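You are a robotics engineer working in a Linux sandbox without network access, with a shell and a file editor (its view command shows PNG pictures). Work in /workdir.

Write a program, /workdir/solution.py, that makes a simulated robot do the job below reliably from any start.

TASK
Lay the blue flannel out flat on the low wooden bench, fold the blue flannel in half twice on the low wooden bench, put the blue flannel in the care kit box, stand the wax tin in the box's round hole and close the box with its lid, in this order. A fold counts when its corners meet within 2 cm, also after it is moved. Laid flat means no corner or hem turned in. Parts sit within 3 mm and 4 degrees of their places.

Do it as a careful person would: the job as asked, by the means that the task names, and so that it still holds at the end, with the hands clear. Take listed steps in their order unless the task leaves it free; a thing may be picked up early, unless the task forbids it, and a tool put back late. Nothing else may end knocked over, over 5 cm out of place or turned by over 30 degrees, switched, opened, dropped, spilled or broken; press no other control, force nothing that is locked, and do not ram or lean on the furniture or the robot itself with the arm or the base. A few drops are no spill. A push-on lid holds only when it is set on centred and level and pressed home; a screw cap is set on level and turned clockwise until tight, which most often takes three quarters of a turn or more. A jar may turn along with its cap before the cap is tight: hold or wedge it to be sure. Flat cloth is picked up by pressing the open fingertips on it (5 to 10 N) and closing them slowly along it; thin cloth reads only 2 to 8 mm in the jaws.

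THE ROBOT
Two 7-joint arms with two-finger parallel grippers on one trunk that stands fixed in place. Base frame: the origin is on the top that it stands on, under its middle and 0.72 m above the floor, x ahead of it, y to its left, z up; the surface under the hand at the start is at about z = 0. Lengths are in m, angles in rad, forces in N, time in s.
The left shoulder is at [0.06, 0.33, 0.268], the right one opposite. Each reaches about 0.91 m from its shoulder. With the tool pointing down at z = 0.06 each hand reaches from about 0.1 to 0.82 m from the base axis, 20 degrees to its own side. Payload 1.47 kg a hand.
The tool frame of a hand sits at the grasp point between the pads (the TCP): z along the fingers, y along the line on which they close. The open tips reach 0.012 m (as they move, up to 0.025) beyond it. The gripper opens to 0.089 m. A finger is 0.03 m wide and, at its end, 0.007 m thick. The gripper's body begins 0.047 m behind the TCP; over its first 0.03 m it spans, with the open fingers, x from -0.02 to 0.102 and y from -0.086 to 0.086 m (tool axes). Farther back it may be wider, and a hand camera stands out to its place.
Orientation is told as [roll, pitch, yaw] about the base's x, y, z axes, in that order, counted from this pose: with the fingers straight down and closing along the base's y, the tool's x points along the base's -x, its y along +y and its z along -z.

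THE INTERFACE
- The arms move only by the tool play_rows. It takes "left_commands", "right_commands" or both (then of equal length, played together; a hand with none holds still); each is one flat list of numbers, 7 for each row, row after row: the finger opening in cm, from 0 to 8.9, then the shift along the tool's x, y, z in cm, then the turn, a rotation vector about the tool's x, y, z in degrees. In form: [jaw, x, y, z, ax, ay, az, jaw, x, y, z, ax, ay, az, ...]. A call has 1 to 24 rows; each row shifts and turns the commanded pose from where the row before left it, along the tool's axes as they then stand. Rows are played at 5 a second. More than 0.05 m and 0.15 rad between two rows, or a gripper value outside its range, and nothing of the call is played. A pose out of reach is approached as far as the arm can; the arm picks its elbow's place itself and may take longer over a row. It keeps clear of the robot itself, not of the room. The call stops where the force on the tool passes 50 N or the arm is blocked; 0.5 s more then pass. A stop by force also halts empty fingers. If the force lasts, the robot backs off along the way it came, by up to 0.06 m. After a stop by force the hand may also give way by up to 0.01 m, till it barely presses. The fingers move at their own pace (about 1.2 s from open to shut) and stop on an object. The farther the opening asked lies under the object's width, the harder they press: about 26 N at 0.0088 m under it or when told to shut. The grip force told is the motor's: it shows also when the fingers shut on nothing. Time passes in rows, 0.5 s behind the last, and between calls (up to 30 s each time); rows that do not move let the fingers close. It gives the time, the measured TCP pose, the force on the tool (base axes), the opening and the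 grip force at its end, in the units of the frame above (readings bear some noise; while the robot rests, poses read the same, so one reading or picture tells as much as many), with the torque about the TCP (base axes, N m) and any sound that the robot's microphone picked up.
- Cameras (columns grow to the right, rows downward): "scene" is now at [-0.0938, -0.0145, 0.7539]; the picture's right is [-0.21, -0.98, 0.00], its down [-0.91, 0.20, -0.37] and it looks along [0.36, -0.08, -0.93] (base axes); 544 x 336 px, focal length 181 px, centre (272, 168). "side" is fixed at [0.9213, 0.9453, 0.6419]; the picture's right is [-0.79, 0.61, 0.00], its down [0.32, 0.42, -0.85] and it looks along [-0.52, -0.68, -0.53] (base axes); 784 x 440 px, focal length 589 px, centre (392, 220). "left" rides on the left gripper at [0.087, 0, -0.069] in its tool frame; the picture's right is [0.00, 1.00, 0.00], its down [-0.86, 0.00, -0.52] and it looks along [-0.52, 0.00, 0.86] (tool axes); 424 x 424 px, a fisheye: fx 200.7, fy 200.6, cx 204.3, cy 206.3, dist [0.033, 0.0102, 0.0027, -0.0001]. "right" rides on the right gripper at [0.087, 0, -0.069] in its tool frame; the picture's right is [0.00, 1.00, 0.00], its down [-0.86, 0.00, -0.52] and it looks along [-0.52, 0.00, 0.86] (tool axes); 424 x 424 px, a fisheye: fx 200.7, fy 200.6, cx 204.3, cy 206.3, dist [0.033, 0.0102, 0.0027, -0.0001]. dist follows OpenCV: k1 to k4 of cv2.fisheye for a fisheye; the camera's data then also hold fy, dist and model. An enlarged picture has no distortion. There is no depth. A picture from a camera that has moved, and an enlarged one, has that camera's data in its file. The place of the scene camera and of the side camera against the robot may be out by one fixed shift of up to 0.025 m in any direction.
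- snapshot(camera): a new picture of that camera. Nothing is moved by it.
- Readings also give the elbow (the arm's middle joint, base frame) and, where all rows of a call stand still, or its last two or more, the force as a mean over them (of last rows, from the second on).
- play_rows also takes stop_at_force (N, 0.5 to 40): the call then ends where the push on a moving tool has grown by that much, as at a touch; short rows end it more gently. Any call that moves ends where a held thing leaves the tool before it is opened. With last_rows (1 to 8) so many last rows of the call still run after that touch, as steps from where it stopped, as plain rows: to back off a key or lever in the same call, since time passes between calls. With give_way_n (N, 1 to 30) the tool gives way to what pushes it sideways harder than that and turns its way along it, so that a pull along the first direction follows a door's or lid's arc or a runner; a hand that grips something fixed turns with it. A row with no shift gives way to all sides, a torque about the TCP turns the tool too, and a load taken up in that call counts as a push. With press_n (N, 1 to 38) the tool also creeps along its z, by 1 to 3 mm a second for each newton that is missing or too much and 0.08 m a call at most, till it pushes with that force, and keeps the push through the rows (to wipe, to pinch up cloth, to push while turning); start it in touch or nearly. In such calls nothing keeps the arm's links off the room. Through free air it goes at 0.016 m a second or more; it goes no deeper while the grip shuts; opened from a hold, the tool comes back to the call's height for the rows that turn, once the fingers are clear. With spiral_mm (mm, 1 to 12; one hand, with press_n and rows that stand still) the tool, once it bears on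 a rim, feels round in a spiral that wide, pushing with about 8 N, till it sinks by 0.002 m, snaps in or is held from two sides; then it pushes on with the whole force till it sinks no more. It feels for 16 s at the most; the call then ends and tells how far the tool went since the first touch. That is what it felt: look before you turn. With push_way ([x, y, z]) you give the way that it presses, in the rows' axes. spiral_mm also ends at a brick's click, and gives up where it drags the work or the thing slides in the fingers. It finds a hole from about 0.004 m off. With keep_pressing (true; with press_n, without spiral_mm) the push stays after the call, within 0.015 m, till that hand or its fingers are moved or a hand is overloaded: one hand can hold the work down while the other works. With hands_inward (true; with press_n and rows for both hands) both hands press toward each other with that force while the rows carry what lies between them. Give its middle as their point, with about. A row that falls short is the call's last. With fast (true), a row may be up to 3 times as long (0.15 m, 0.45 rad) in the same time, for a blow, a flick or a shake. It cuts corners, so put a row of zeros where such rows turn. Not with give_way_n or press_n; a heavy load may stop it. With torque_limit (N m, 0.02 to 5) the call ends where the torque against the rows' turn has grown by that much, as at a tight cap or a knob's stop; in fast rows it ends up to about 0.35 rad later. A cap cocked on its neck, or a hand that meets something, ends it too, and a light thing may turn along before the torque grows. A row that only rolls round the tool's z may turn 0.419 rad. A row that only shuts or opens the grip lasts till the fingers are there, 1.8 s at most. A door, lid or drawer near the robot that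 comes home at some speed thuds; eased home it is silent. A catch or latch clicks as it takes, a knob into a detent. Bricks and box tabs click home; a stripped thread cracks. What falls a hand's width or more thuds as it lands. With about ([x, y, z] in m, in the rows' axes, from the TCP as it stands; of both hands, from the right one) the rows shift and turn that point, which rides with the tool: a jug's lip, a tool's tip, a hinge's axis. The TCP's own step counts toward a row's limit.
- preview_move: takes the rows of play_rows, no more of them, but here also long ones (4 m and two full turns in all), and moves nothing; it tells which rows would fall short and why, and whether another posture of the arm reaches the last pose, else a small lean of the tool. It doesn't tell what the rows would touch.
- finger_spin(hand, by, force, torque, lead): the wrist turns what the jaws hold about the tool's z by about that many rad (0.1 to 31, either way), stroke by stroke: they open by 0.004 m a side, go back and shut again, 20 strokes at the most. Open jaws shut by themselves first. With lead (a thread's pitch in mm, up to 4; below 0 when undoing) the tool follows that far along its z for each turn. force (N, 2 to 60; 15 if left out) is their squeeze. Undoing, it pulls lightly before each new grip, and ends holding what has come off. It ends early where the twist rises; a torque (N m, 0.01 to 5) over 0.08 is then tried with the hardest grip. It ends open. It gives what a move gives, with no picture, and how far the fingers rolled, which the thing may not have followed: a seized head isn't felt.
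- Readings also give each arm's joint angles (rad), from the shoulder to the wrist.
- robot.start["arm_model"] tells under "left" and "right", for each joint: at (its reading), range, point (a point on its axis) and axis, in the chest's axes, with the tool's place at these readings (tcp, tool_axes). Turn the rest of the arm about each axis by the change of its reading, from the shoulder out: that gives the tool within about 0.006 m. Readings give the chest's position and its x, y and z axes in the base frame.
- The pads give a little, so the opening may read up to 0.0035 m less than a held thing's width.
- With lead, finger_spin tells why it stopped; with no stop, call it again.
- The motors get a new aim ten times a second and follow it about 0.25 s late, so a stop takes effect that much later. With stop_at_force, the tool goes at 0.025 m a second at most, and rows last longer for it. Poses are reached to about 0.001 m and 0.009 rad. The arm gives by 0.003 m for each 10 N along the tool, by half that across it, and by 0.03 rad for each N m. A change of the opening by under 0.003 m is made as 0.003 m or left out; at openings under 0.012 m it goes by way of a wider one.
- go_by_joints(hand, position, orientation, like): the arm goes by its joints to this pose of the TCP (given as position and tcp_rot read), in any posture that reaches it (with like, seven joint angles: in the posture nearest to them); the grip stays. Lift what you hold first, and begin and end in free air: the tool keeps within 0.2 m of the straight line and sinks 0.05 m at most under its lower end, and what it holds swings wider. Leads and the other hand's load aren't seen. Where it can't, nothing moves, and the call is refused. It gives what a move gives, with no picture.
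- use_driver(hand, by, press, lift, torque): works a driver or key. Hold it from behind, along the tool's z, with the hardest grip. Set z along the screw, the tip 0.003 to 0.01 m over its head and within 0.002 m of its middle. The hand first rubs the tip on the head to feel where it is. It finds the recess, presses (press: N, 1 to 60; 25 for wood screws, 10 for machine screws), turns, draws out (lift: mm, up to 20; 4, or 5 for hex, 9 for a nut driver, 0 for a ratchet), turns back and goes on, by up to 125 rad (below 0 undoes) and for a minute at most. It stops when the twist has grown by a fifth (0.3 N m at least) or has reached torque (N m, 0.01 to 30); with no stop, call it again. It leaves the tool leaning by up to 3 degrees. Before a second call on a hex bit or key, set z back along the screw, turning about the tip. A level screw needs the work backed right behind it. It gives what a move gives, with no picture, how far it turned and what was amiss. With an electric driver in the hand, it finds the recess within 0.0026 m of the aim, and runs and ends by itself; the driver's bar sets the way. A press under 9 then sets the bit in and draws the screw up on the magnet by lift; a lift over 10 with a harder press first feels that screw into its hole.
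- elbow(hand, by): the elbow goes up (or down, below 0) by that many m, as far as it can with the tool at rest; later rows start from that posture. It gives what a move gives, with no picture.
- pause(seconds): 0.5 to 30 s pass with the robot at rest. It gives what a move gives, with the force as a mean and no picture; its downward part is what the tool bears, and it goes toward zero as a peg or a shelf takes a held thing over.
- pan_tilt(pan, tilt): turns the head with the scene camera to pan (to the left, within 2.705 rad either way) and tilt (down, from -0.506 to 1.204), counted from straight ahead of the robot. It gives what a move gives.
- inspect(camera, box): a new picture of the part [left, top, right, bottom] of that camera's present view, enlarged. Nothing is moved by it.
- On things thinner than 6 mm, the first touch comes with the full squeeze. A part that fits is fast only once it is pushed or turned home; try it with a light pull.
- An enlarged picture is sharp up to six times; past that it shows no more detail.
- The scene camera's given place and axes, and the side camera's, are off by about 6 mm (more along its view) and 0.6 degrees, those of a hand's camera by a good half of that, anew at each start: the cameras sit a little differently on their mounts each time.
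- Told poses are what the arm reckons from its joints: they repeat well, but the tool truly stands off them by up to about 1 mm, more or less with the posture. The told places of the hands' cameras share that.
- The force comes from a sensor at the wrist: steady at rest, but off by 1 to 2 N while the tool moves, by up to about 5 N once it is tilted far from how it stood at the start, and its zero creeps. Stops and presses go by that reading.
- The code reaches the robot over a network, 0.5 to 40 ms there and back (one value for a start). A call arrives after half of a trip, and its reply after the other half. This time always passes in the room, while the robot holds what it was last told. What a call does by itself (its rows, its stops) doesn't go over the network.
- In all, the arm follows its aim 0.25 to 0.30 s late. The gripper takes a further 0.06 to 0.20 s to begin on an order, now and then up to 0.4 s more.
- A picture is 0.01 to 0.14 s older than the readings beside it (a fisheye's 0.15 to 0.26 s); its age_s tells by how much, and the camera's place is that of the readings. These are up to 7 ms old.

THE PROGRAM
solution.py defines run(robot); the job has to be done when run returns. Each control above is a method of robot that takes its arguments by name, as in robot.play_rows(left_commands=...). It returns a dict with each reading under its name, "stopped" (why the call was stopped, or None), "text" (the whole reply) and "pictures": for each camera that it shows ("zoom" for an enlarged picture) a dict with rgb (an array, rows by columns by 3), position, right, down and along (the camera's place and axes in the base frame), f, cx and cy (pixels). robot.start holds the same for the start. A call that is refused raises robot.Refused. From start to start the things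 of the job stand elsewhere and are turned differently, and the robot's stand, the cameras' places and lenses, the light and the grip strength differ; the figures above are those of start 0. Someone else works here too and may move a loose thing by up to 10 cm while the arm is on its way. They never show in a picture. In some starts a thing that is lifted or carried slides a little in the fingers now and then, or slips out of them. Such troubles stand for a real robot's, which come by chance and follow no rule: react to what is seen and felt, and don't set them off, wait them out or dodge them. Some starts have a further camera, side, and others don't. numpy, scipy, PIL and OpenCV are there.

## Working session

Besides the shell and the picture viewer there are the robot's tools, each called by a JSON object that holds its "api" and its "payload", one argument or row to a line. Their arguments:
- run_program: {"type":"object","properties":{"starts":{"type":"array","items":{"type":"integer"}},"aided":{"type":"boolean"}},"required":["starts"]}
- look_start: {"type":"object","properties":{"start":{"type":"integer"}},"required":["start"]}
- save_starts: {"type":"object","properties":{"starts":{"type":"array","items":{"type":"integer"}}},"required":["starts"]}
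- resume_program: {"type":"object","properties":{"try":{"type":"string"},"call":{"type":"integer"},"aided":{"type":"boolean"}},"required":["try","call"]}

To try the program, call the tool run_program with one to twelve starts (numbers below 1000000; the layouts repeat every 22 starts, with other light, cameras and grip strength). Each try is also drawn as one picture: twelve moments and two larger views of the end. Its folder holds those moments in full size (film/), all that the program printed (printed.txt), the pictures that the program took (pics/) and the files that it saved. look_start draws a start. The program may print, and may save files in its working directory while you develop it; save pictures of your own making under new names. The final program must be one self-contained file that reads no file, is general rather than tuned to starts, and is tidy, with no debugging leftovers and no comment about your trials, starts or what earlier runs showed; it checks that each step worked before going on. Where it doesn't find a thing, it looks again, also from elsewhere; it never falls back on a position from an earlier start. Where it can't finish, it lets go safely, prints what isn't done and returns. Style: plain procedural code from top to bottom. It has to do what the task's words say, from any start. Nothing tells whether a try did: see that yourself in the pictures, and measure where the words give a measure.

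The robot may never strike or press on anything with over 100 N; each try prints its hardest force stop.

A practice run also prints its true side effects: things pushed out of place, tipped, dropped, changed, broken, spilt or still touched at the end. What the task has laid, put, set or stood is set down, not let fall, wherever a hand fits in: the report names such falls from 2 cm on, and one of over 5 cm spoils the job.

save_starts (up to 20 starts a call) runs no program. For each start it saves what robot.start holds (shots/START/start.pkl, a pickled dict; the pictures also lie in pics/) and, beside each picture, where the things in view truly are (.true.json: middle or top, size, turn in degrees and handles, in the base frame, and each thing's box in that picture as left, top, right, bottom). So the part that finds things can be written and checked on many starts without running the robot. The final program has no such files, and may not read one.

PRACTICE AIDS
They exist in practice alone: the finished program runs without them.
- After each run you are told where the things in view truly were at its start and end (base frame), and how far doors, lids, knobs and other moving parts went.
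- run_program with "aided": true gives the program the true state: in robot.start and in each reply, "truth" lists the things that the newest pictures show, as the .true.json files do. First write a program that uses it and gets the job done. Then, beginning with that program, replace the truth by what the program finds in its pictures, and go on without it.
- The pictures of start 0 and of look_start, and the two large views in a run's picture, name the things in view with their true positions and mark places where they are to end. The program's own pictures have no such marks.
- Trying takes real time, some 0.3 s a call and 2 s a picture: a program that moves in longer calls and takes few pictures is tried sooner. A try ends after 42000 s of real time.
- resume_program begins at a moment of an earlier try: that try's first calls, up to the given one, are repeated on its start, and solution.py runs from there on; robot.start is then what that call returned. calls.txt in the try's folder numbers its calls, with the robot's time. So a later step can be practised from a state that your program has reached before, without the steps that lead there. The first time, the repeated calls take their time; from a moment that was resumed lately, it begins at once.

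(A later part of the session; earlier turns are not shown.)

```bash
cd /workdir; cat src/clothvis.py; for s in 190 193 197; do echo == $s; awk '/STAT/{f=1} f' runs/074_start$s/log.txt | cut -c1-1500; done
```

```text
# ---------------------------------------------------------------- seeing the flannel

def tints(image):
    """Logarithms of green to red and of blue to green: colour, whatever the brightness."""
    image = cv2.GaussianBlur(image, (0, 0), 0.8) + 3
    return np.log(image[..., 1] / image[..., 0]), np.log(image[..., 2] / image[..., 1])


def cloth_mask(image, valid, least_blue):
    """The flannel in a top view: the bluish patch that holds the most plain blue."""
    green, blue = tints(image)
    core = valid & (blue > 0.03) & (green + blue > 0.15) & (image[..., 2] > 25)
    loose = (valid & (blue > least_blue) & (green + blue > -0.12)).astype(np.uint8)
    count, labels = cv2.connectedComponents(cv2.morphologyEx(loose, cv2.MORPH_OPEN, np.ones((2, 2))) & loose, connectivity=4)
    votes = np.bincount(labels[core], minlength=count)
    votes[0] = 0
    if votes.max() < 300:
        return np.zeros_like(loose)
    mask = cv2.dilate((labels == votes.argmax()).astype(np.uint8), np.ones((3, 3))) & loose
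    outlines = cv2.findContours(mask, cv2.RETR_EXTERNAL, cv2.CHAIN_APPROX_NONE)[0]
    return cv2.drawContours(np.zeros_like(mask), [max(outlines, key=cv2.contourArea)], -1, 1, cv2.FILLED)


def outline_of(mask, points):
    """The outline of a mask in the base frame, counter-clockwise, a point every millimetre."""
    cells = max(cv2.findContours(mask, cv2.RETR_EXTERNAL, cv2.CHAIN_APPROX_NONE)[0], key=len)[:, 0]
    line = gaussian_filter1d(points[cells[:, 1], cells[:, 0], :2], 1.0, axis=0, mode="wrap")
    if cross(line, np.roll(line, -1, 0)).sum() < 0:
        line = line[::-1]
    line = np.vstack([line, line[:1]])
    run = np.r_[0, np.cumsum(np.linalg.norm(np.diff(line, axis=0), axis=1))]
    at = np.arange(0, run[-1], 0.001)
    return np.stack([np.interp(at, run, line[:, 0]), np.interp(at, run, line[:, 1])], 1)


def cross(a, b):
    return a[..., 0] * b[..., 1] - a[..., 1] * b[..., 0]


def unit(v):
    return np.asarray(v, float) / (np.linalg.norm(v) + 1e-12)


def fit_line(points):
    """Middle, direction (from the first point to the last) and scatter of a run of points."""
    middle = points.mean(0)
    _, spread, axes = np.linalg.svd(points - middle, full_matrices=False)
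    return middle, axes[0] * np.sign(axes[0] @ (points[-1] - points[0])), spread[1] / np.sqrt(len(points))


def meet(p, d, q, e):
    return p + d * cross(q - p, e) / (cross(d, e) + 1e-12)


def cloth_view(pic, centre, half=0.3, z=0.002):
    """What one picture shows of the flannel, or None."""
    image, valid, points = top_view(pic, centre, half, z)
    least_blue = -0.13
    if "box" in AT:
        least_blue = np.where(point_gaps(points[..., :2], footprint("box")) < 0.004, 0.06, least_blue)
    mask = cloth_mask(image, valid, least_blue)
    if mask.sum() < 3000:
        return None
    outline = outline_of(mask, points)
    cells = np.round((outline - points[0, 0, :2]) / 0.001).astype(int).clip(0, len(mask) - 1)
    rim = cv2.erode(valid.astype(np.uint8), np.ones((7, 7)), borderValue=0)[cells[:, 0], cells[:, 1]] == 0
    return {"pic": pic, "eye": frame(pic)[0], "mask": mask, "points": points, "outline": outline, "rim": rim,
            "whole": not rim.any(), "area": mask.sum() * 1e-6, "centre": points[mask > 0][:, :2].mean(0)}


def straight_run(line, k, way):
    """The outline as it leaves its point k one way: a place on it, its direction, and for how many millimetres it is straight."""
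    middle, direction, _ = fit_line(line[(k + way * np.arange(3, 17)) % len(line)])
    for length in range(20, 64, 4):
        longer = fit_line(line[(k + way * np.arange(3, length + 1)) % len(line)])
        if longer[2] > 0.0006 + 4e-6 * length:
            return middle, direction, length - 4
        if length <= 32:
            middle, direction, _ = longer
    return middle, direction, 60


def tips_of(view):
    """The pointed places of the outline, each with the two hems that leave it, counter-clockwise first."""
    line = view["outline"]
    back, ahead = line - np.roll(line, 9, 0), np.roll(line, -9, 0) - line
    turn = np.arctan2(cross(back, ahead), (back * ahead).sum(1))
    tips = []
    for k in np.flatnonzero((turn > 0.65) & (turn == maximum_filter1d(turn, 17, mode="wrap")) & ~view["rim"]):
        (p, d, run_d), (q, e, run_e) = straight_run(line, k, 1), straight_run(line, k, -1)
        point, angle = meet(p, d, q, e), np.degrees(np.arccos(np.clip(d @ e, -1, 1)))
        blunt = np.linalg.norm(point - line[k])
        doubt = max(angle - 95, 0) / 25 + 600 * min(blunt, 0.01) - min(run_d, run_e) / 60
        tips.append({"point": point if blunt < 0.008 else line[k], "hems": np.array([d, e]), "runs": (run_d, run_e), "doubt": doubt, "eye": view["eye"]})
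    return tips


def crossing(eyes, points):
    """Where the rays from these eyes through these points of the bench meet, and by how much they miss each other."""
    ways = np.c_[points, np.full(len(points), 0.002)] - eyes
    ways /= np.linalg.norm(ways, axis=1)[:, None]
    across = np.eye(3) - ways[:, :, None] * ways[:, None]
    point = np.linalg.solve(across.sum(0) + np.diag([0, 0, 1e-4]), np.einsum("kij,kj->i", across, eyes))
    return point, np.linalg.norm(np.einsum("kij,kj->ki", across, point - eyes), axis=1).max()


def likely_corners(views):
    """The tips that several views show, the least doubtful first: a true corner lies on the bench, square and with straight
    hems, and the end of a fold doesn't."""
    groups = []
    for tip in sorted((tip for view in views for tip in tips_of(view)), key=lambda tip: tip["doubt"]):
        for group in groups:
            if (np.linalg.norm(group[0]["point"] - tip["point"]) < 0.014 and unit(group[0]["hems"].sum(0)) @ unit(tip["hems"].sum(0)) > 0.7
                    and not any(np.allclose(known["eye"], tip["eye"]) for known in group)):
                group.append(tip)
                break
        else:
            groups.append([tip])
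    corners = []
    for group in (group for group in groups if len(group) > 1):
        every = {key: np.array([tip[key] for tip in group]) for key in group[0]}
        point, miss = crossing(every["eye"], every["point"])
        doubt = np.median(every["doubt"]) + 250 * np.clip(point[2], 0.002, 0.014) + 500 * miss + len(views) - len(group) - 1
        corners.append({"point": point[:2], "hems": np.array([unit(hem) for hem in np.median(every["hems"], 0)]),
                        "runs": np.median(every["runs"], 0), "doubt": doubt})
    return sorted(corners, key=lambda corner: corner["doubt"])


def neighbours(corners, outline):
    """Pairs of corners that one hem may join, the likeliest first; each corner's side tells which of its hems that is."""
    line = gaussian_filter1d(outline, 4.0, axis=0, mode="wrap")
    at = [np.linalg.norm(line - corner["point"], axis=1).argmin() for corner in corners]
    pairs = []
    for (a, start), (b, end) in permutations(zip(corners, at), 2):
        count, chord = (end - start) % len(line), b["point"] - a["point"]
        path = np.vstack([a["point"], np.roll(line, -start, 0)[:count + 1], b["point"]])
        length, apart = np.linalg.norm(np.diff(path, axis=0), axis=1).sum(), np.linalg.norm(chord)
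        straight = ramp(apart, 0.22, 0.27) * ramp(np.abs(cross(unit(chord), path - a["point"])).max(), 0.035, 0.015)
        passed = sum(max(3.5 - corner["doubt"], 0) for corner, k in zip(corners, at) if 15 < (k - start) % len(line) < count - 15)
        misfit = max(length - 0.305, 0) * 60 + max(0.22 - length, 0) * 30 + max(apart - 0.3, 0) * 200
        pairs.append((a["doubt"] + b["doubt"] + misfit + passed - 3 * straight, dict(a, side=0), dict(b, side=1)))
    return sorted(pairs, key=lambda pair: pair[0])


def frame_of(view):
    """The corners of the smallest rectangle round the outline, counter-clockwise."""
    rough = cv2.boxPoints(cv2.minAreaRect((view["outline"] * 1000).astype(np.float32))).astype(float) / 1000
    return rough if cross(rough[1] - rough[0], rough[2] - rough[1]) > 0 else rough[::-1]


def corners_of(view):
    """The four tips of a flannel that lies squarely, counter-clockwise."""
    line, rough, corners = view["outline"], frame_of(view), []
    for k in range(4):
        way = unit(unit(rough[k] - rough[k - 1]) + unit(rough[k] - rough[k - 3]))
        far = line @ way
        tip = line[far > far.max() - 0.002].mean(0)
        corners.append(tip + way * (far.max() + 0.0013 - tip @ way))
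    return np.array(corners)


def bluntness(view):
    """How far the outline stays, at its worst corner, from where the two edges next to that corner would meet."""
    line, rough, gaps = view["outline"], frame_of(view), []
    for k in range(4):
        ways = [unit(rough[k - 3] - rough[k]), unit(rough[k - 1] - rough[k])]
        edges = []
        for way, inward in (ways, ways[::-1]):
            along, inside = (line - rough[k]) @ way, (line - rough[k]) @ inward
            near = (along > 0.018) & (along < 0.07) & (inside < np.minimum(0.8 * along, 0.035))
            edges += fit_line(line[near])[:2] if near.sum() > 15 else (rough[k], way)
        gaps.append(np.linalg.norm(line - meet(*edges), axis=1).min())
    return max(gaps)


def side_lengths(corners):
    return np.linalg.norm(np.roll(corners, -1, 0) - corners, axis=1)


def squarely(view):
    """Whether the outline has four corners and not much besides."""
    return bluntness(view) < 0.016 and inside(corners_of(view), view["outline"]) > -0.032


def folds_shown(view, slack=0.0):
    """How many neat folds the outline tells of: 0 where the flannel lies flat, None where it is neither flat nor neatly folded."""
    sides, share, gap = np.sort(side_lengths(corners_of(view))), view["area"] / SIDE**2, bluntness(view)
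    short, long = np.sort(side_lengths(frame_of(view))[:2])
    log("shape", "share %.3f" % share, sides, "rect %.3f %.3f gap %.4f" % (short, long, gap))
    if share > 0.965 and sides[0] > 0.2845 and gap < 0.008 + slack:
        return 0
    if 0.47 < share and short < 0.157 and 0.286 < sides[2] and long < 0.317 and gap < 0.012:
        return 1
    if 0.215 < share and long < 0.17 and gap < 0.016:
        return 2
    return None
== 190
[ 195.3  1194] STAT bite0.028 
 28s sNone a0.34 [104 117] o0.34 z57: pair(l2* rx)drag217 (60,60)z-0.2 l2.9 pair(lx* r3)drag0 (60,60)z0.4 r2.5 span257 
 111s sNone a0.97 D18/14 [274 284 289 293] o0.95 z14: hem0 305 lx:44/rx:44 
 134s s0 a1.00 D14/13 [287 289 293 294] o0.98 z6: diag 13 in45 pull11.6 
 154s s0 a0.99 D-9/-10 [287 291 291 293] o0.98 z8: way-66 turn-22 l2.9/r2.9 sym-130,-132,116,129 l2.9/r2.9 
 195s sNone a0.53 [13 31] o0.53 z15: !! the flannel doesn't lie neatly
== 193
[ 288.6  1605] STAT bite0.044 
 29s sNone a0.31 [ 89 103] o0.30 z50: pair(l2* r3)drag7 tease l2(60,20):70 tease r3(60,16):62 share0.83 
 63s sNone a0.38 [124 135 173 226] o0.39 z55: pair(l2* rx)drag162 tease l2(60,24):70 
 92s sNone a0.48 [114 153 224 241] o0.48 z51: pair(l2* r3)drag0 (60,60)z0.0 l2.4 (60,60)z0.4 r2.9 span257 
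 153s sNone a0.96 D11/7 [270 288 289 289] o0.96 z16: hem0 298 lx:42/rx:42 
 177s s0 a1.01 D17/14 [287 290 294 294] o0.99 z7: diag 13 in45 pull12.1 
 199s s0 a0.99 D-6/-8 [289 291 291 292] o0.98 z10: way-78 turn-30 l2.4/r3.1 sym-130,-139,117,132 !! the fingers got a poor bite 
 246s s0 a0.99 D-4/-6 [284 289 289 290] o0.97 z8: way-74 turn-22 l2.9/r2.9 sym-131,-142,117,129 l2.9/r2.9 
 289s sNone a0.53 [16 32] o0.53 z15: !! the flannel doesn't lie neatly
== 197
[ 174.7  1058] STAT bite0.044 
 28s sNone a0.28 [ 68 113] o0.28 z51: pair(l2* r3)drag40 (56,54)z-0.2 l3.3 (60,52)z0.0 r2.7 span237 
 93s sNone a0.97 D19/23 [274 279 283 289] o0.94 z13: hem0 286 lx:39/rx:39 
 115s s0 a1.01 D16/21 [285 289 289 292] o0.98 z12: diag 13 in45 pull14.4 
 135s s0 a0.99 D-12/-7 [286 289 289 291] o0.97 z9: way-75 turn-30 l2.7/r2.7 sym-118,-130,128,139 l2.7/r2.7 
 175s sNone a0.54 [11 32] o0.54 z15: !! the flannel doesn't lie neatly
```

```bash
cd /workdir; cat src/devlog.py
```

```text
import pickle, time, traceback
np.set_printoptions(precision=4, suppress=True, linewidth=200)
EVENTS = []
TAG = [""]
SIDECAM = {}
T0 = time.time()

def log(*a):
    with open("log.txt", "a") as f:
        print(f"[{ROBOT.get('clock', 0):6.1f} {time.time() - T0:5.0f}]", *a, file=f)

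def note_picture(pic):
    EVENTS.append({"tag": TAG[0], "camera": pic["camera"], "position": pic["position"], "cx": pic["cx"], "clock": ROBOT["clock"], "truth": ROBOT.get("truth"),
                   "mount": {k: v.copy() for k, v in MOUNT.items()}, "pose": {h: measured(h) for h in HANDS}})
    pickle.dump(EVENTS, open("events.pkl", "wb"))

def truth(name):
    for e in [ROBOT] + EVENTS[::-1] + [ROBOT["robot"].start]:
        for t in e.get("truth") or []:
            if t["name"] == name:
                return t

def show(tag, *hands):
    for h in hands or HANDS:
        log(tag, h, measured(h), "F", ROBOT[h + "_wrist_force"], "w", ROBOT[h + "_grip_width"], ROBOT[h + "_grasp_force"], "q", ROBOT[h + "_joint angles"])

def spy(tag, point, size=0.2):
    start = SIDECAM or ROBOT["robot"].start["pictures"]
    if "side" not in start:
        return
    TAG[0] = tag
    pic = start["side"]
    u, v = project(pic, point)
    r = size * pic["f"] / np.linalg.norm(point - pic["position"])
    box = np.clip([u - r, v - r * 0.56, u + r, v + r * 0.56], 0, [784, 440, 784, 440])
    if box[2] - box[0] > 20 and box[3] - box[1] > 10:
        picture("side", box)
    t = truth("blue flannel")
    log(tag, "true", t["own_corners"], t["top_z"], t["lies_open"])

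STAT = []
V = {}

def check(name, place, share):
    t = truth({"box": "care kit box", "lid": "maple box lid", "tin": "red wax tin"}[name])
    if t:
        log("check", name, TAG[0], "share %.2f" % share, "err mm", ((place[:2] - t["centre"][:2]) * 1000).round(1), "deg", np.degrees(wrap(place[2] - np.radians(t["yaw"]), np.pi)).round(1) * (name != "tin"),
            "z", place[3].round(4), place[4:], "true", t["centre"], t["tilt"])

def cloth_stat(shown, view):
    t = truth("blue flannel")
    text = "\n %.0fs s%s a%.2f" % (ROBOT["clock"], shown, view["area"] / SIDE**2)
    if t:
        oc = np.array(t["own_corners"])
        d = np.sort(np.linalg.norm(oc[:, None] - oc[None], axis=-1)[np.triu_indices(4, 1)])
        log("seen", shown, "true", t["own_corners"], t["lies_open"], t["top_z"])
        d = (d * 1000).round().astype(int)
        if d[0] > 240: text += " D%.0f/%.0f" % (1000 * (np.linalg.norm(oc[0] - oc[2]) - np.linalg.norm(oc[1] - oc[3])), 1000 * skew(view) * (1 if corner_name(corners_of(view)[0]) in "02" else -1))
        text += " %s o%.2f z%.0f" % (d[-1:] if d[-1] < 120 else d[:2] if d[1] < 120 else d[:4], t["lies_open"], t["top_z"] * 1000)
    STAT.append(text + ":")

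def note_bite(hands):
    for hand in hands:
        show("bite", hand)
    STAT.append("/".join("%s%.1f" % (hand[0], width(hand) * 1000) for hand in hands))

def corner_name(point):
    t = truth("blue flannel")
    if not t:
        return "?"
    d = np.linalg.norm(np.array(t["own_corners"])[:, :2] - point, axis=1)
    return str(d.argmin()) if d.min() < 0.012 else "x"

def note_corners(corners):
    log("corners", [(corner_name(c["point"]), c["point"], round(c["doubt"], 1)) for c in corners])

def note_pair(corners, first, held):
    STAT.append("pair(%s)" % " ".join(h[0] + corner_name(corners[h]["point"]) + "*" * (h == first) for h in HANDS) + "drag%.0f" % (1000 * np.linalg.norm(held[:2] - corners[first]["grip"][:2])))

def note_trouble(trouble):
    log(traceback.format_exc())
    STAT.append("!! " + str(trouble).replace("the commanded pose", "|").split("|")[0][:90])

def note_call(name):
    if name not in ("snapshot", "inspect"):
        with open("moves.txt", "a") as f:
            print("%.1f" % ROBOT["clock"], name, *[x for h in HANDS for x in (h[0], measured(h)[:4].round(3), np.round(ROBOT[h + "_joint angles"], 2), ROBOT[h + "_grip_width"], ROBOT[h + "_grasp_force"])], file=f)

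def note_gather(grips, hem_hand=None):
    TAG[0] = "gathered"
    for hand in HANDS:
        show("gathered", hand); log("torque", ROBOT[hand + "_torque"])
    picture(hem_hand or "left", (130, 200, 290, 360))
    t = truth("blue flannel")
    if t:
        a, b = grips["left"][:2], grips["right"][:2]
        oc = np.array(t["own_corners"])
        STAT.append("sym" + ",".join("%.0f" % (1000 * v) for v in cross(unit(a - b), oc[:, :2] - a)))

def note_stack(view, expected):
    if expected < 1 or not squarely(view) or view["area"] > 0.6 * SIDE**2 or "creases" not in AT:
        return
    corners = corners_of(view)
    order = np.argsort(corners @ np.sum(AT["creases"], 0))[:1 if len(AT["creases"]) == 2 else 2]
    boxed = point_gaps(AT["flannel"], footprint("box")) < 0
    for k in order:
        out = unit(unit(corners[k] - corners[k - 1]) + unit(corners[k] - corners[k - 3]))
        at = corners[k] - 0.012 * out
        yaw = best_turn("left", pose(at, 0.1, angle_of(-out), 0), 2 * np.pi)[3]
        for tag, height, ahead in (("stack above", 0.19, 0.0), ("stack aslant", 0.155, 0.11))[len(AT["creases"]) == 1:2 - boxed]:
            TAG[0] = "stack plain"
            try:
                pic = look_down(at, height, yaw, ahead=ahead)
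            except Trouble:
                continue
            TAG[0] = tag
            enlarged(pic, np.c_[rectangle(at, 0, (0.06, 0.06)), np.full(4, 0.005)])

def stack_stat(view=None):
    if view: STAT.append("L%.0f" % (1000 * side_lengths(frame_of(view)).max()))
    t = truth("blue flannel")
    if t:
        oc = np.array(t["own_corners"])
        q = 1000 * (oc[:, :2] - oc[:, :2].mean(0))
        w, c = AT["creases"][-1], AT["creases"][0]
        STAT.append(" ".join("%d(%.0f %.0f z%.0f)" % (k, -q[k] @ w, -q[k] @ c, 1000 * oc[k, 2]) for k in range(4)))

def note_view(hand, tag):
    TAG[0] = "take " + tag
    show(tag, hand)
    picture(hand, (130, 200, 290, 360))

def note_profile(tag, point):
    TAG[0] = tag + " hand"
    picture(V["hem hand"], (90, 110, 330, 350))
    t = truth("blue flannel")
    if t:
        oc, hand = np.array(t["own_corners"]), (measured("left") + measured("right")) / 2
        STAT.append("\n    %s %s" % (tag[5:], np.round(1000 * (hand[2] - oc[:, 2] if tag == "fold top" else (hand[:2] - oc[:, :2]) @ AT["creases"][-1])).astype(int)))
    spy(tag, point, 0.17)

def note_along(tag, way, first=False):
    TAG[0] = "iron " + tag
    picture(V["hem hand"], (90, 130, 330, 370))
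    t = truth("blue flannel")
    if first:
        V["origin"] = measured(V["hem hand"])[:2]
    if t:
        oc = np.array(t["own_corners"])
        STAT.append("\n    %s %s z%.0f F%.1f" % (tag, np.round(1000 * (V["origin"] - oc[:, :2]) @ way).astype(int), 1000 * t["top_z"], ROBOT[V["hem hand"] + "_wrist_force"][2]))
    if V.get("spy"):
        spy("iron side " + tag, np.r_[V["origin"], 0.01], 0.07)

def note_moves(path):
    if not V.get("steps"): return
    for p in path:
        must(move({"left": p}, step=0.02))
        TAG[0] = "draw"; picture("left", (60, 100, 360, 400))
        STAT.append("\n    z%.0f w%.1f" % (1000 * p[2], 1000 * width("left"))); stack_stat()
    path[:] = path[-1]

def note_side(tag):
    if not V.get("steps"): return
    TAG[0] = "draw " + tag; picture("left", (120, 190, 300, 370))
    t = truth("blue flannel")
    STAT.append("\n    %s w%.1f top%.0f" % (tag, 1000 * width("left"), 1000 * t["top_z"])); stack_stat()


def note_flap(tag, hands, size):
    if not V.get("steps"): return
    for hand in hands or ["left"]:
        TAG[0] = "flap " + tag; picture(hand, (120, 170, 300, 350))
    t = truth("blue flannel")
    oc = np.array(t["own_corners"]); q = 1000 * (oc[:, :2] - V["origin"])
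    STAT.append("\n    %s w%.1f/%.1f top%.0f " % (tag, 1000 * width("left"), 1000 * width("right"), 1000 * t["top_z"]) + " ".join("%d(%.0f %.0f z%.0f)" % (k, -q[k] @ V["out"], -q[k] @ AT["creases"][0], 1000 * oc[k, 2]) for k in range(4)))
    if size: spy("flap side " + tag, np.r_[np.mean([p[:2] for p in hands.values()], 0), 0.02], size)


def note_origin(near, far, out, hem_hand):
    V.update(origin=near, out=out)
    STAT.append("hem %s axis%.0f far%.0f" % (hem_hand[0], np.degrees(angle_of(out)), -1000 * (far - near) @ out))


def note_load(tag, grips, out):
    for hand, grip in grips.items():
        now = np.r_[ROBOT[hand + "_wrist_force"], ROBOT[hand + "_torque"]]
        if tag == "free":
            V["free", hand] = now
            continue
        d = now - V["free", hand]
        STAT.append("%s(z%.1f Fz%.1f Fo%.1f inner%.2f)" % (hand[0], 1000 * measured(hand)[2], d[2], d[:2] @ out, 0.5 + (d[3:5] @ left_of(out) + 0.0245 * d[:2] @ out) / ((grip[6] + 0.007) * max(d[2], 1))))
```

```bash
cd /workdir; for d in runs/07[0-4]_start* runs/06[5-9]_start*; do if [ -f $d/log.txt ]; then awk -v n=$d '/STAT/{f=1} f && /sym/{print n, $0; getline; print "      ->", substr($0,1,60)}' $d/log.txt | cut -c6-200; fi; done
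```

```text
070_start132  165s s0 a0.99 D-11/-9 [286 290 294 295] o0.98 z8: way-80 turn-37 share1.0 l3.2/r2.9 sym-129,-131,124,133 l3.2/r2.9 
 ->  205s s1 a0.52 [2 3] o0.51 z12: hem l axis9 far-301 l(z0.0 F
070_start136  190s s0 a0.99 D-8/-7 [286 290 292 293] o0.98 z9: way-77 turn-30 share1.0 l2.7/r2.7 sym-130,-131,124,130 l2.7/r2.7 
 ->  233s s1 a0.52 [2 3] o0.52 z10: hem l axis13 far-299 l(z0.6 
070_start141  160s s0 a1.00 D-5/-7 [287 291 293 295] o0.98 z8: way-79 turn-37 share1.0 l2.9/r2.9 sym-128,-131,127,131 l2.9/r2.9 
 ->  202s s1 a0.52 [1 5] o0.52 z12: hem l axis11 far-302 l(z0.2 
070_start145  193s s0 a0.99 D-10/-9 [294 294 296 296] o0.99 z6: way-79 turn-37 share1.0 l3.2/r2.8 sym-130,-132,130,132 l2.8/r2.8 
 ->  234s s1 a0.52 [2 3] o0.52 z12: hem l axis11 far-302 l(z0.0 
070_start146  160s s0 a0.98 D-7/-7 [287 290 290 292] o0.97 z7: way-62 turn-15 share1.0 l3.2/r2.9 sym-130,-130,126,129 l2.9/r2.9 
 ->  200s s1 a0.52 [2 5] o0.51 z10: hem l axis28 far-300 l(z4.2 
070_start149  208s s0 a0.99 D-8/-8 [287 291 293 294] o0.97 z7: way-75 turn-30 share1.0 l2.9/r2.9 sym-131,-131,126,131 l2.9/r2.9 
 ->  250s s1 a0.52 [3 6] o0.51 z11: hem l axis15 far-299 l(z-0.3
070_start150  196s s0 a0.99 D-8/-6 [289 290 293 294] o0.98 z8: way-82 turn-37 share1.0 l3.0/r2.7 sym-128,-132,125,133 l3.0/r2.7 
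 ->  237s s1 a0.51 [2 5] o0.51 z11: hem l axis9 far-300 l(z-0.1 
070_start151  160s s0 a1.00 D-4/-6 [288 293 295 296] o0.99 z7: way-80 turn-37 share1.0 l2.7/r2.7 sym-129,-130,125,132 l2.7/r2.7 
 ->  204s s1 a0.52 [2 4] o0.52 z11: hem l axis10 far-300 l(z-0.3
070_start153  155s s0 a0.99 D-8/-8 [288 288 292 292] o0.98 z8: way-76 turn-30 share1.0 l3.2/r2.3 sym-128,-130,126,131 l2.7/r2.3 
 ->  195s s1 a0.52 [4 6] o0.51 z12: hem l axis14 far-298 l(z0.4 
072_start154  234s s0 a0.98 D-7/-5 [287 293 295 295] o0.98 z6: way-80 turn-37 l2.9/r2.9 sym-129,-129,125,131 l2.9/r2.9 
 ->  276s s1 a0.52 [2 9] o0.51 z13: hem l axis10 far-299 l(z0.0 
072_start155  175s s0 a0.97 D-10/-11 [286 287 291 291] o0.95 z7: way-70 turn-22 l2.8/r2.8 sym-130,-130,126,129 l2.8/r2.8 
 ->  217s s1 a0.51 [2 5] o0.51 z11: hem l axis20 far-299 l(z0.2 
072_start158  158s s0 a0.98 D-9/-11 [287 289 291 292] o0.97 z7: way-78 turn-30 l2.8/r2.8 sym-131,-128,129,129 l2.8/r2.8 
 ->  199s s1 a0.51 [3 6] o0.51 z10: hem l axis13 far-299 l(z0.3 
072_start159  173s s0 a0.98 D-7/-11 [289 289 291 293] o0.97 z7: way-81 turn-38 l2.7/r2.7 sym-128,-131,126,131 l2.7/r2.7 
 ->  213s s1 a0.51 [3 5] o0.51 z12: hem l axis9 far-298 l(z0.4 F
072_start163  171s s0 a0.98 D-10/-11 [286 289 289 291] o0.96 z8: way-72 turn-30 l3.3/r2.7 sym-129,-131,125,129 l2.7/r2.7 
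 ->  211s s1 a0.52 [2 4] o0.51 z12: hem l axis18 far-300 l(z-0.1
072_start165  165s s0 a1.00 D-6/-8 [287 292 292 294] o0.99 z8: way-74 turn-30 l2.4/r2.7 sym-131,-130,125,130 l2.4/r2.7 
 ->  204s s1 a0.52 [2 4] o0.51 z12: hem l axis16 far-299 l(z0.2 
072_start167  171s s0 a0.99 D-9/-10 [286 290 294 295] o0.98 z7: way-74 turn-30 l3.3/r2.6 sym-132,-132,125,129 l2.6/r2.6 
 ->  212s s1 a0.52 [3 7] o0.51 z12: hem l axis16 far-300 l(z-0.2
072_start168  178s s0 a0.98 D-6/-6 [287 288 290 294] o0.98 z7: way-64 turn-15 l3.6/r2.9 sym-130,-129,123,130 l3.1/r2.9 
 ->  217s s1 a0.51 [2 6] o0.51 z11: hem l axis27 far-299 l(z0.3 
072_start171  214s s0 a0.99 D-9/-8 [286 291 293 293] o0.97 z8: way-74 turn-30 l2.7/r2.7 sym-131,-131,125,130 l2.7/r2.7 
 ->  256s s1 a0.52 [2 5] o0.51 z11: hem l axis16 far-299 l(z-0.3
072_start172  176s s0 a0.97 D-11/-7 [288 289 293 294] o0.98 z8: way-75 turn-30 l2.9/r2.4 sym-129,-133,128,132 l2.9/r2.4 
 ->  216s s1 a0.51 [4 5] o0.52 z11: hem l axis14 far-300 l(z-0.3
072_start173  136s s0 a0.99 D-8/-8 [288 290 292 296] o0.98 z8: way-76 turn-30 l2.9/r2.9 sym-131,-131,125,131 l2.9/r2.9 
 ->  176s s1 a0.52 [2 5] o0.51 z12: hem l axis14 far-298 l(z-0.4
072_start175  138s s0 a0.98 D-14/-10 [287 287 287 288] o0.95 z12: way-77 turn-30 l2.7/r2.7 sym-128,-127,127,132 l2.7/r2.7 
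 ->  179s s1 a0.52 [2 5] o0.51 z11: hem l axis14 far-298 l(z1.2 
074_start176  175s s0 a0.98 D-10/-8 [286 288 293 295] o0.96 z15: way-80 turn-37 l2.8/r2.8 sym-129,-129,125,132 l2.8/r2.8 
 ->  216s s1 a0.52 [2 4] o0.51 z11: hem l axis10 far-299 l(z0.9 
074_start177  186s s0 a0.98 D-9/-12 [287 288 288 293] o0.95 z7: way-70 turn-22 l3.3/r2.6 sym-131,-131,128,130 l2.6/r2.6 
 ->  227s s1 a0.52 [4 5] o0.51 z12: hem l axis19 far-297 l(z0.4 
074_start180  147s s0 a0.98 D-8/-9 [289 289 290 292] o0.96 z7: way-77 turn-30 l2.2/r3.0 sym-129,-131,125,131 l2.2/r3.0 
 ->  192s s1 a0.52 [3 4] o0.52 z10: hem l axis13 far-300 l(z-2.2
074_start181  218s s0 a0.99 D-9/-9 [288 291 293 294] o0.96 z7: way-79 turn-30 l2.7/r2.7 sym-129,-131,129,129 l2.7/r2.7 
 ->  260s s1 a0.52 [4 4] o0.51 z12: hem l axis11 far-299 l(z0.3 
074_start185  178s s0 a0.99 D-7/-7 [288 291 291 291] o0.98 z6: way-77 turn-38 l2.7/r2.7 sym-130,-129,127,131 l2.7/r2.7 
 ->  219s s1 a0.52 [2 5] o0.51 z12: hem l axis13 far-299 l(z0.4 
074_start187  164s s0 a0.99 D-6/-8 [289 291 294 294] o0.99 z8: way-75 turn-30 l2.8/r2.8 sym-131,-131,127,130 l2.8/r2.8 
 ->  205s s1 a0.52 [2 5] o0.51 z12: hem l axis14 far-301 l(z-1.5
074_start189  172s s0 a1.00 D-7/-10 [286 290 293 295] o0.97 z6: way-76 turn-30 l2.7/r2.7 sym-128,-129,127,133 l2.7/r2.7 
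 ->  213s s1 a0.52 [2 4] o0.52 z12: hem l axis14 far-302 l(z0.6 
074_start190  154s s0 a0.99 D-9/-10 [287 291 291 293] o0.98 z8: way-66 turn-22 l2.9/r2.9 sym-130,-132,116,129 l2.9/r2.9 
 ->  195s sNone a0.53 [13 31] o0.53 z15: !! the flannel doesn't 
074_start193  199s s0 a0.99 D-6/-8 [289 291 291 292] o0.98 z10: way-78 turn-30 l2.4/r3.1 sym-130,-139,117,132 !! the fingers got a poor bite 
 ->  246s s0 a0.99 D-4/-6 [284 289 289 290] o0.97 z8: way-74 tur
074_start195  136s s0 a0.99 D-8/-10 [286 288 291 292] o0.98 z7: way-76 turn-30 l2.9/r2.9 sym-130,-130,127,129 l2.9/r2.9 
 ->  177s s1 a0.52 [2 5] o0.51 z12: hem l axis15 far-301 l(z0.5 
074_start197  135s s0 a0.99 D-12/-7 [286 289 289 291] o0.97 z9: way-75 turn-30 l2.7/r2.7 sym-118,-130,128,139 l2.7/r2.7 
 ->  175s sNone a0.54 [11 32] o0.54 z15: !! the flannel doesn't 
069_start110  186s s0 a1.00 D-0/-2 [289 293 294 296] o1.00 z10: way-81 turn-37 tip0.35 l2.7/r2.7 sym-131,-131,123,132 l2.7/r2.7 
 ->  226s s1 a0.52 [ 5 10] o0.52 z11: hem l axis8 bite44 
069_start111  173s s0 a0.99 D-2/-2 [287 290 293 293] o0.98 z8: way-75 turn-30 tip0.35 l2.7/r2.7 sym-129,-128,127,130 l2.7/r2.7 
 ->  213s s1 a0.51 [4 4] o0.51 z10: hem l axis15 bite30 
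069_start114  170s s0 a1.00 D-1/-1 [286 293 294 294] o0.98 z8: way-75 turn-30 tip0.35 l3.2/r2.7 sym-131,-130,125,129 l2.7/r2.7 
 ->  210s s1 a0.52 [2 6] o0.52 z11: hem l axis14 bite30 
069_start119  164s s0 a0.99 D-1/-2 [287 293 293 294] o0.98 z8: way-71 turn-30 tip0.35 l2.9/r2.9 sym-130,-129,126,130 l2.9/r2.9 
 ->  203s s1 a0.52 [2 4] o0.52 z12: hem l axis19 bite44 
069_start120  210s s0 a1.01 D-1/-1 [290 293 294 294] o0.99 z7: way-85 turn-37 tip0.35 l4.7/r2.7 sym-129,-129,130,132 l2.3/r2.7 
 ->  251s s1 a0.52 [2 3] o0.51 z11: hem l axis5 bite30 
069_start121  164s s0 a1.02 D2/-1 [292 294 295 296] o1.00 z7: way-75 turn-30 tip0.35 l2.9/r2.9 sym-130,-129,130,131 l2.9/r2.9 
 ->  204s s1 a0.53 [2 6] o0.52 z11: hem l axis16 bite30 
069_start123  169s s0 a1.00 D1/-2 [289 293 293 294] o0.99 z6: way-76 turn-30 tip0.35 l2.8/r2.8 sym-129,-128,129,132 l2.8/r2.8 
 ->  210s s1 a0.53 [1 6] o0.52 z12: hem l axis15 bite44 
069_start126  200s s0 a0.99 D-1/-2 [291 291 293 295] o0.98 z7: way-75 turn-30 tip0.35 l2.9/r2.9 sym-131,-131,129,129 l2.9/r2.9 
 ->  240s s1 a0.52 [3 4] o0.52 z11: hem l axis15 bite44 
069_start129  148s s0 a1.01 D-1/-2 [288 294 294 296] o1.00 z7: way-81 turn-37 tip0.35 l2.7/r2.7 sym-131,-129,125,131 l2.7/r2.7 
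 ->  189s s1 a0.52 [3 5] o0.51 z13: hem l axis9 bite30 
```

```bash
cd /workdir; for s in 190 197; do echo == $s; grep -n -E "seen|shape|twist|gathered|fold paths|bite|torque" runs/074_start$s/log.txt | tail -16 | cut -c1-330; done; ls runs/074_start190; cat runs/074_start190/printed.txt | tail -20
```

```text
== 190
35:[ 153.9   930] shape share 0.991 [0.2884 0.2912 0.2922 0.295 ] rect 0.301 0.301 gap 0.0041
37:[ 153.9   930] fold paths share 1 gap 0.054681083669680206
39:[ 153.9   931] fold paths share 1 gap 0.054681083669680206
40:[ 166.5   972] twist {'left': np.float64(-0.09390042448599317), 'right': np.float64(0.21146705601037408)}
41:[ 167.9   982] twist {'left': np.float64(-0.04303123208654466), 'right': np.float64(-0.015061069888749464)}
42:[ 178.1  1081] bite left [ 0.4427  0.2848  0.0016 -2.332  -0.0001  0.0028  0.    ] F [-1.5, 1.5, 8.1] w 0.0029 7.5 q [0.136, 0.145, -0.017, 2.557, 0.005, 0.443, 0.923]
43:[ 178.1  1081] bite right [ 0.2573  0.0916  0.0016 -2.337  -0.0019 -0.0121  0.    ] F [0.0, -0.6, 6.8] w 0.0029 8.0 q [1.112, 0.337, 0.024, 2.267, -0.038, 0.536, 0.365]
44:[ 178.1  1081] gathered left [ 0.4427  0.2848  0.0016 -2.332  -0.0001  0.0028  0.    ] F [-1.5, 1.5, 8.1] w 0.0029 7.5 q [0.136, 0.145, -0.017, 2.557, 0.005, 0.443, 0.923]
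45:[ 178.1  1081] torque [0.01, -0.07, -0.01]
46:[ 178.1  1081] gathered right [ 0.2573  0.0916  0.0016 -2.337  -0.0019 -0.0121  0.    ] F [0.0, -0.6, 6.8] w 0.0029 8.0 q [1.112, 0.337, 0.024, 2.267, -0.038, 0.536, 0.365]
47:[ 178.1  1081] torque [0.02, -0.01, 0.01]
48:[ 181.3  1111] bite left [ 0.5066  0.252   0.1502 -2.728   0.0007  0.0058  0.    ] F [-0.5, 0.1, 0.1] w 0.0029 7.4 q [0.175, 0.012, -0.002, 2.185, 0.0, 0.951, 0.586]
49:[ 181.3  1111] bite right [ 0.2614  0.143   0.1497 -2.727  -0.0048  0.0034  0.    ] F [0.1, 0.0, 0.3] w 0.0029 8.5 q [1.115, 0.204, 0.056, 1.946, -0.012, 0.998, 0.763]
50:[ 195.3  1194] shape share 0.532 [0.1457 0.1595 0.2953 0.2976] rect 0.163 0.310 gap 0.0036
51:[ 195.3  1194] seen None true [[0.275, 0.066, 0.001], [0.538, 0.199, 0.001], [0.562, 0.179, 0.003], [0.285, 0.074, 0.002]] 0.53 0.015
59:[ 195.3  1194] STAT bite0.028 
== 197
27:[ 134.6   731] shape share 0.995 [0.2898 0.2913 0.2942 0.2943] rect 0.301 0.302 gap 0.0069
29:[ 134.6   732] fold paths share 1 gap 0.030500831603637993
31:[ 134.6   733] fold paths share 1 gap 0.030500831603637993
32:[ 147.6   778] twist {'left': np.float64(-0.03523755201348058), 'right': np.float64(-4.7036596506156185e-05)}
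33:[ 149.0   792] twist {'left': np.float64(0.007282693385226905), 'right': np.float64(0.05656822960759357)}
34:[ 158.7   938] bite left [ 0.4225  0.247   0.0013 -2.367  -0.0042  0.      0.    ] F [0.1, -0.6, 6.9] w 0.0027 8.5 q [0.194, 0.112, 0.028, 2.608, 0.005, 0.424, 0.993]
35:[ 158.7   938] bite right [ 0.2327  0.0576  0.0013 -2.36    0.0071 -0.      0.    ] F [0.7, -0.7, 7.2] w 0.0027 9.3 q [0.969, 0.241, 0.173, 2.424, -0.084, 0.475, 0.429]
36:[ 158.7   938] gathered left [ 0.4225  0.247   0.0013 -2.367  -0.0042  0.      0.    ] F [0.1, -0.6, 6.9] w 0.0027 8.5 q [0.194, 0.112, 0.028, 2.608, 0.005, 0.424, 0.993]
37:[ 158.7   938] torque [0.02, 0.07, 0.02]
38:[ 158.7   938] gathered right [ 0.2327  0.0576  0.0013 -2.36    0.0071 -0.      0.    ] F [0.7, -0.7, 7.2] w 0.0027 9.3 q [0.969, 0.241, 0.173, 2.424, -0.084, 0.475, 0.429]
39:[ 158.7   938] torque [-0.01, -0.07, 0.0]
40:[ 162.3   985] bite left [ 0.5042  0.2391  0.1502 -2.878   0.0033  0.003   0.    ] F [0.3, 0.5, 0.4] w 0.0027 8.3 q [0.208, 0.01, -0.005, 2.187, -0.002, 0.948, 0.468]
41:[ 162.3   985] bite right [ 0.2427  0.1704  0.15   -2.88   -0.0068 -0.0018  0.    ] F [0.0, -0.3, -0.3] w 0.0027 9.2 q [1.007, 0.269, 0.237, 1.864, -0.079, 1.023, 1.014]
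42:[ 174.7  1058] shape share 0.541 [0.1467 0.1606 0.2965 0.299 ] rect 0.164 0.308 gap 0.0055
43:[ 174.7  1058] seen None true [[0.252, 0.08, 0.001], [0.532, 0.168, 0.001], [0.542, 0.172, 0.001], [0.257, 0.112, 0.001]] 0.54 0.015
51:[ 174.7  1058] STAT bite0.044 
calls.txt
events.pkl
film
film.png
log.txt
moves.txt
pics
printed.txt
solution.py
```

```bash
cd /workdir; for s in 193 195; do echo == $s; grep -n -E "seen|shape|twist|gathered|fold paths|torque" runs/074_start$s/log.txt | tail -26 | cut -c1-250; done
```

```text
== 193
31:[ 177.2   911] shape share 1.008 [0.2898 0.2914 0.2979 0.2992] rect 0.300 0.302 gap 0.0037
32:[ 177.2   911] seen 0 true [[0.344, -0.023, 0.004], [0.551, 0.176, 0.002], [0.363, 0.397, 0.001], [0.148, 0.196, 0.006]] 0.99 0.007
33:[ 177.2   911] shape share 1.008 [0.2898 0.2914 0.2979 0.2992] rect 0.300 0.302 gap 0.0037
35:[ 177.2   911] fold paths share 1 gap 0.027052099432660112
36:[ 198.9  1007] shape share 0.994 [0.2896 0.2921 0.2951 0.2975] rect 0.296 0.309 gap 0.0061
37:[ 198.9  1007] seen 0 true [[0.339, -0.019, 0.004], [0.557, 0.173, 0.002], [0.364, 0.388, 0.001], [0.144, 0.198, 0.01]] 0.98 0.01
38:[ 198.9  1007] shape share 0.994 [0.2896 0.2921 0.2951 0.2975] rect 0.296 0.309 gap 0.0061
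40:[ 198.9  1008] fold paths share 1 gap 0.026508909109526316
42:[ 198.9  1009] fold paths share 1 gap 0.026508909109526316
43:[ 211.6  1044] twist {'left': np.float64(-0.12540054697633252), 'right': np.float64(-0.06311513072775744)}
44:[ 212.9  1054] twist {'left': np.float64(-0.09882442572698676), 'right': np.float64(-0.018272661978644564)}
47:[ 222.7  1140] gathered left [ 0.4506  0.2763  0.0054 -2.416   0.0069  0.0088  0.    ] F [-0.7, 1.3, 7.0] w 0.0024 27.6 q [0.166, 0.157, -0.026, 2.519, -0.002, 0.475, 0.867]
48:[ 222.7  1140] torque [0.05, -0.05, 0.01]
49:[ 222.7  1140] gathered right [ 0.2483  0.0961  0.0015 -2.421   0.0088  0.0051  0.    ] F [0.4, 0.2, 7.1] w 0.0031 4.4 q [1.103, 0.337, 0.047, 2.267, -0.014, 0.532, 0.44]
50:[ 222.7  1140] torque [-0.01, 0.1, -0.01]
68:[ 246.3  1224] shape share 0.986 [0.2849 0.2916 0.2932 0.2948] rect 0.294 0.305 gap 0.0048
69:[ 246.3  1224] seen 0 true [[0.333, -0.02, 0.004], [0.557, 0.163, 0.002], [0.378, 0.383, 0.001], [0.15, 0.205, 0.005]] 0.97 0.008
71:[ 246.3  1225] fold paths share 1 gap 0.02806802485113112
72:[ 256.6  1265] twist {'left': np.float64(-0.04547243323536655), 'right': np.float64(-0.029911368550756243)}
73:[ 258.0  1279] twist {'left': np.float64(-0.026626482788835858), 'right': np.float64(0.009279081202433422)}
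76:[ 272.1  1469] gathered left [ 0.4587  0.2687  0.0017 -2.466   0.0019 -0.0023  0.    ] F [0.1, 1.4, 6.6] w 0.0029 12.0 q [0.18, 0.187, -0.026, 2.498, 0.005, 0.456, 0.826]
77:[ 272.1  1469] torque [0.01, 0.01, -0.01]
78:[ 272.1  1469] gathered right [ 0.2489  0.0996  0.0014 -2.463  -0.0044  0.0054  0.    ] F [1.4, -1.1, 6.9] w 0.0029 10.5 q [1.121, 0.351, 0.035, 2.243, -0.017, 0.555, 0.489]
79:[ 272.1  1469] torque [0.01, 0.07, 0.01]
82:[ 288.6  1605] shape share 0.533 [0.1463 0.1605 0.2951 0.2977] rect 0.163 0.310 gap 0.0059
83:[ 288.6  1605] seen None true [[0.214, 0.118, 0.001], [0.493, 0.215, 0.001], [0.515, 0.192, 0.002], [0.227, 0.125, 0.008]] 0.53 0.015
== 195
24:[ 115.3   606] fold paths share 1 gap 0.02952575362504846
25:[ 136.4   683] shape share 0.988 [0.2869 0.2898 0.2905 0.2966] rect 0.300 0.303 gap 0.0076
26:[ 136.4   683] seen 0 true [[0.312, -0.052, 0.001], [0.517, 0.15, 0.002], [0.316, 0.353, 0.001], [0.104, 0.152, 0.002]] 0.98 0.007
27:[ 136.4   683] shape share 0.988 [0.2869 0.2898 0.2905 0.2966] rect 0.300 0.303 gap 0.0076
29:[ 136.4   684] fold paths share 1 gap 0.032488100052862276
31:[ 136.4   684] fold paths share 1 gap 0.032488100052862276
32:[ 148.9   716] twist {'left': np.float64(-0.21821877854823282), 'right': np.float64(0.0006396081932397698)}
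33:[ 150.2   726] twist {'left': np.float64(-0.09031441438448774), 'right': np.float64(0.03019988146205382)}
36:[ 160.5   827] gathered left [ 0.4083  0.244   0.0013 -2.367   0.0121  0.0048  0.    ] F [0.5, -0.4, 6.0] w 0.0029 3.8 q [0.201, 0.08, 0.042, 2.648, -0.033, 0.422, 1.049]
37:[ 160.5   827] torque [-0.02, -0.01, 0.0]
38:[ 160.5   827] gathered right [ 0.2142  0.0579  0.0013 -2.374   0.0014  0.0014  0.    ] F [-0.3, 0.2, 7.4] w 0.0029 5.6 q [1.141, 0.222, 0.049, 2.447, -0.019, 0.471, 0.436]
39:[ 160.5   827] torque [-0.02, 0.05, -0.01]
42:[ 177.3   981] shape share 0.524 [0.1471 0.1499 0.3009 0.3013] rect 0.153 0.306 gap 0.0068
43:[ 177.3   981] seen 1 true [[0.251, 0.085, 0.001], [0.537, 0.157, 0.001], [0.536, 0.162, 0.001], [0.251, 0.085, 0.003]] 0.51 0.012
52:left_torque: [-0.04, 0.01, -0.01]
61:right_torque: [0.09, 0.02, 0.01]
73:[ 216.5  1223] shape share 0.533 [0.1459 0.1478 0.2984 0.3008] rect 0.156 0.306 gap 0.0075
74:[ 216.5  1223] seen 1 true [[0.256, 0.089, 0.001], [0.542, 0.157, 0.001], [0.538, 0.162, 0.003], [0.256, 0.088, 0.004]] 0.51 0.009
80:[ 252.6  1545] shape share 0.532 [0.1449 0.146  0.2981 0.3026] rect 0.156 0.305 gap 0.0079
81:[ 252.6  1545] seen 1 true [[0.261, 0.089, 0.001], [0.543, 0.159, 0.001], [0.541, 0.164, 0.006], [0.262, 0.089, 0.004]] 0.51 0.009
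90:left_torque: [-0.04, 0.04, -0.02]
99:right_torque: [0.02, 0.01, 0.02]
136:[ 314.0  1927] shape share 0.275 [0.1468 0.1526 0.1552 0.1566] rect 0.158 0.160 gap 0.0088
137:[ 314.0  1927] seen 2 true [[0.261, 0.084, 0.001], [0.263, 0.086, 0.014], [0.253, 0.079, 0.008], [0.261, 0.085, 0.003]] 0.27 0.021
141:[ 340.4  2129] shape share 0.261 [0.1437 0.1456 0.1467 0.1534] rect 0.152 0.156 gap 0.0063
142:[ 340.4  2129] seen 3 true [[0.612, 0.222, 0.006], [0.621, 0.225, 0.02], [0.613, 0.214, 0.016], [0.613, 0.221, 0.009]] 0.26 0.026
```

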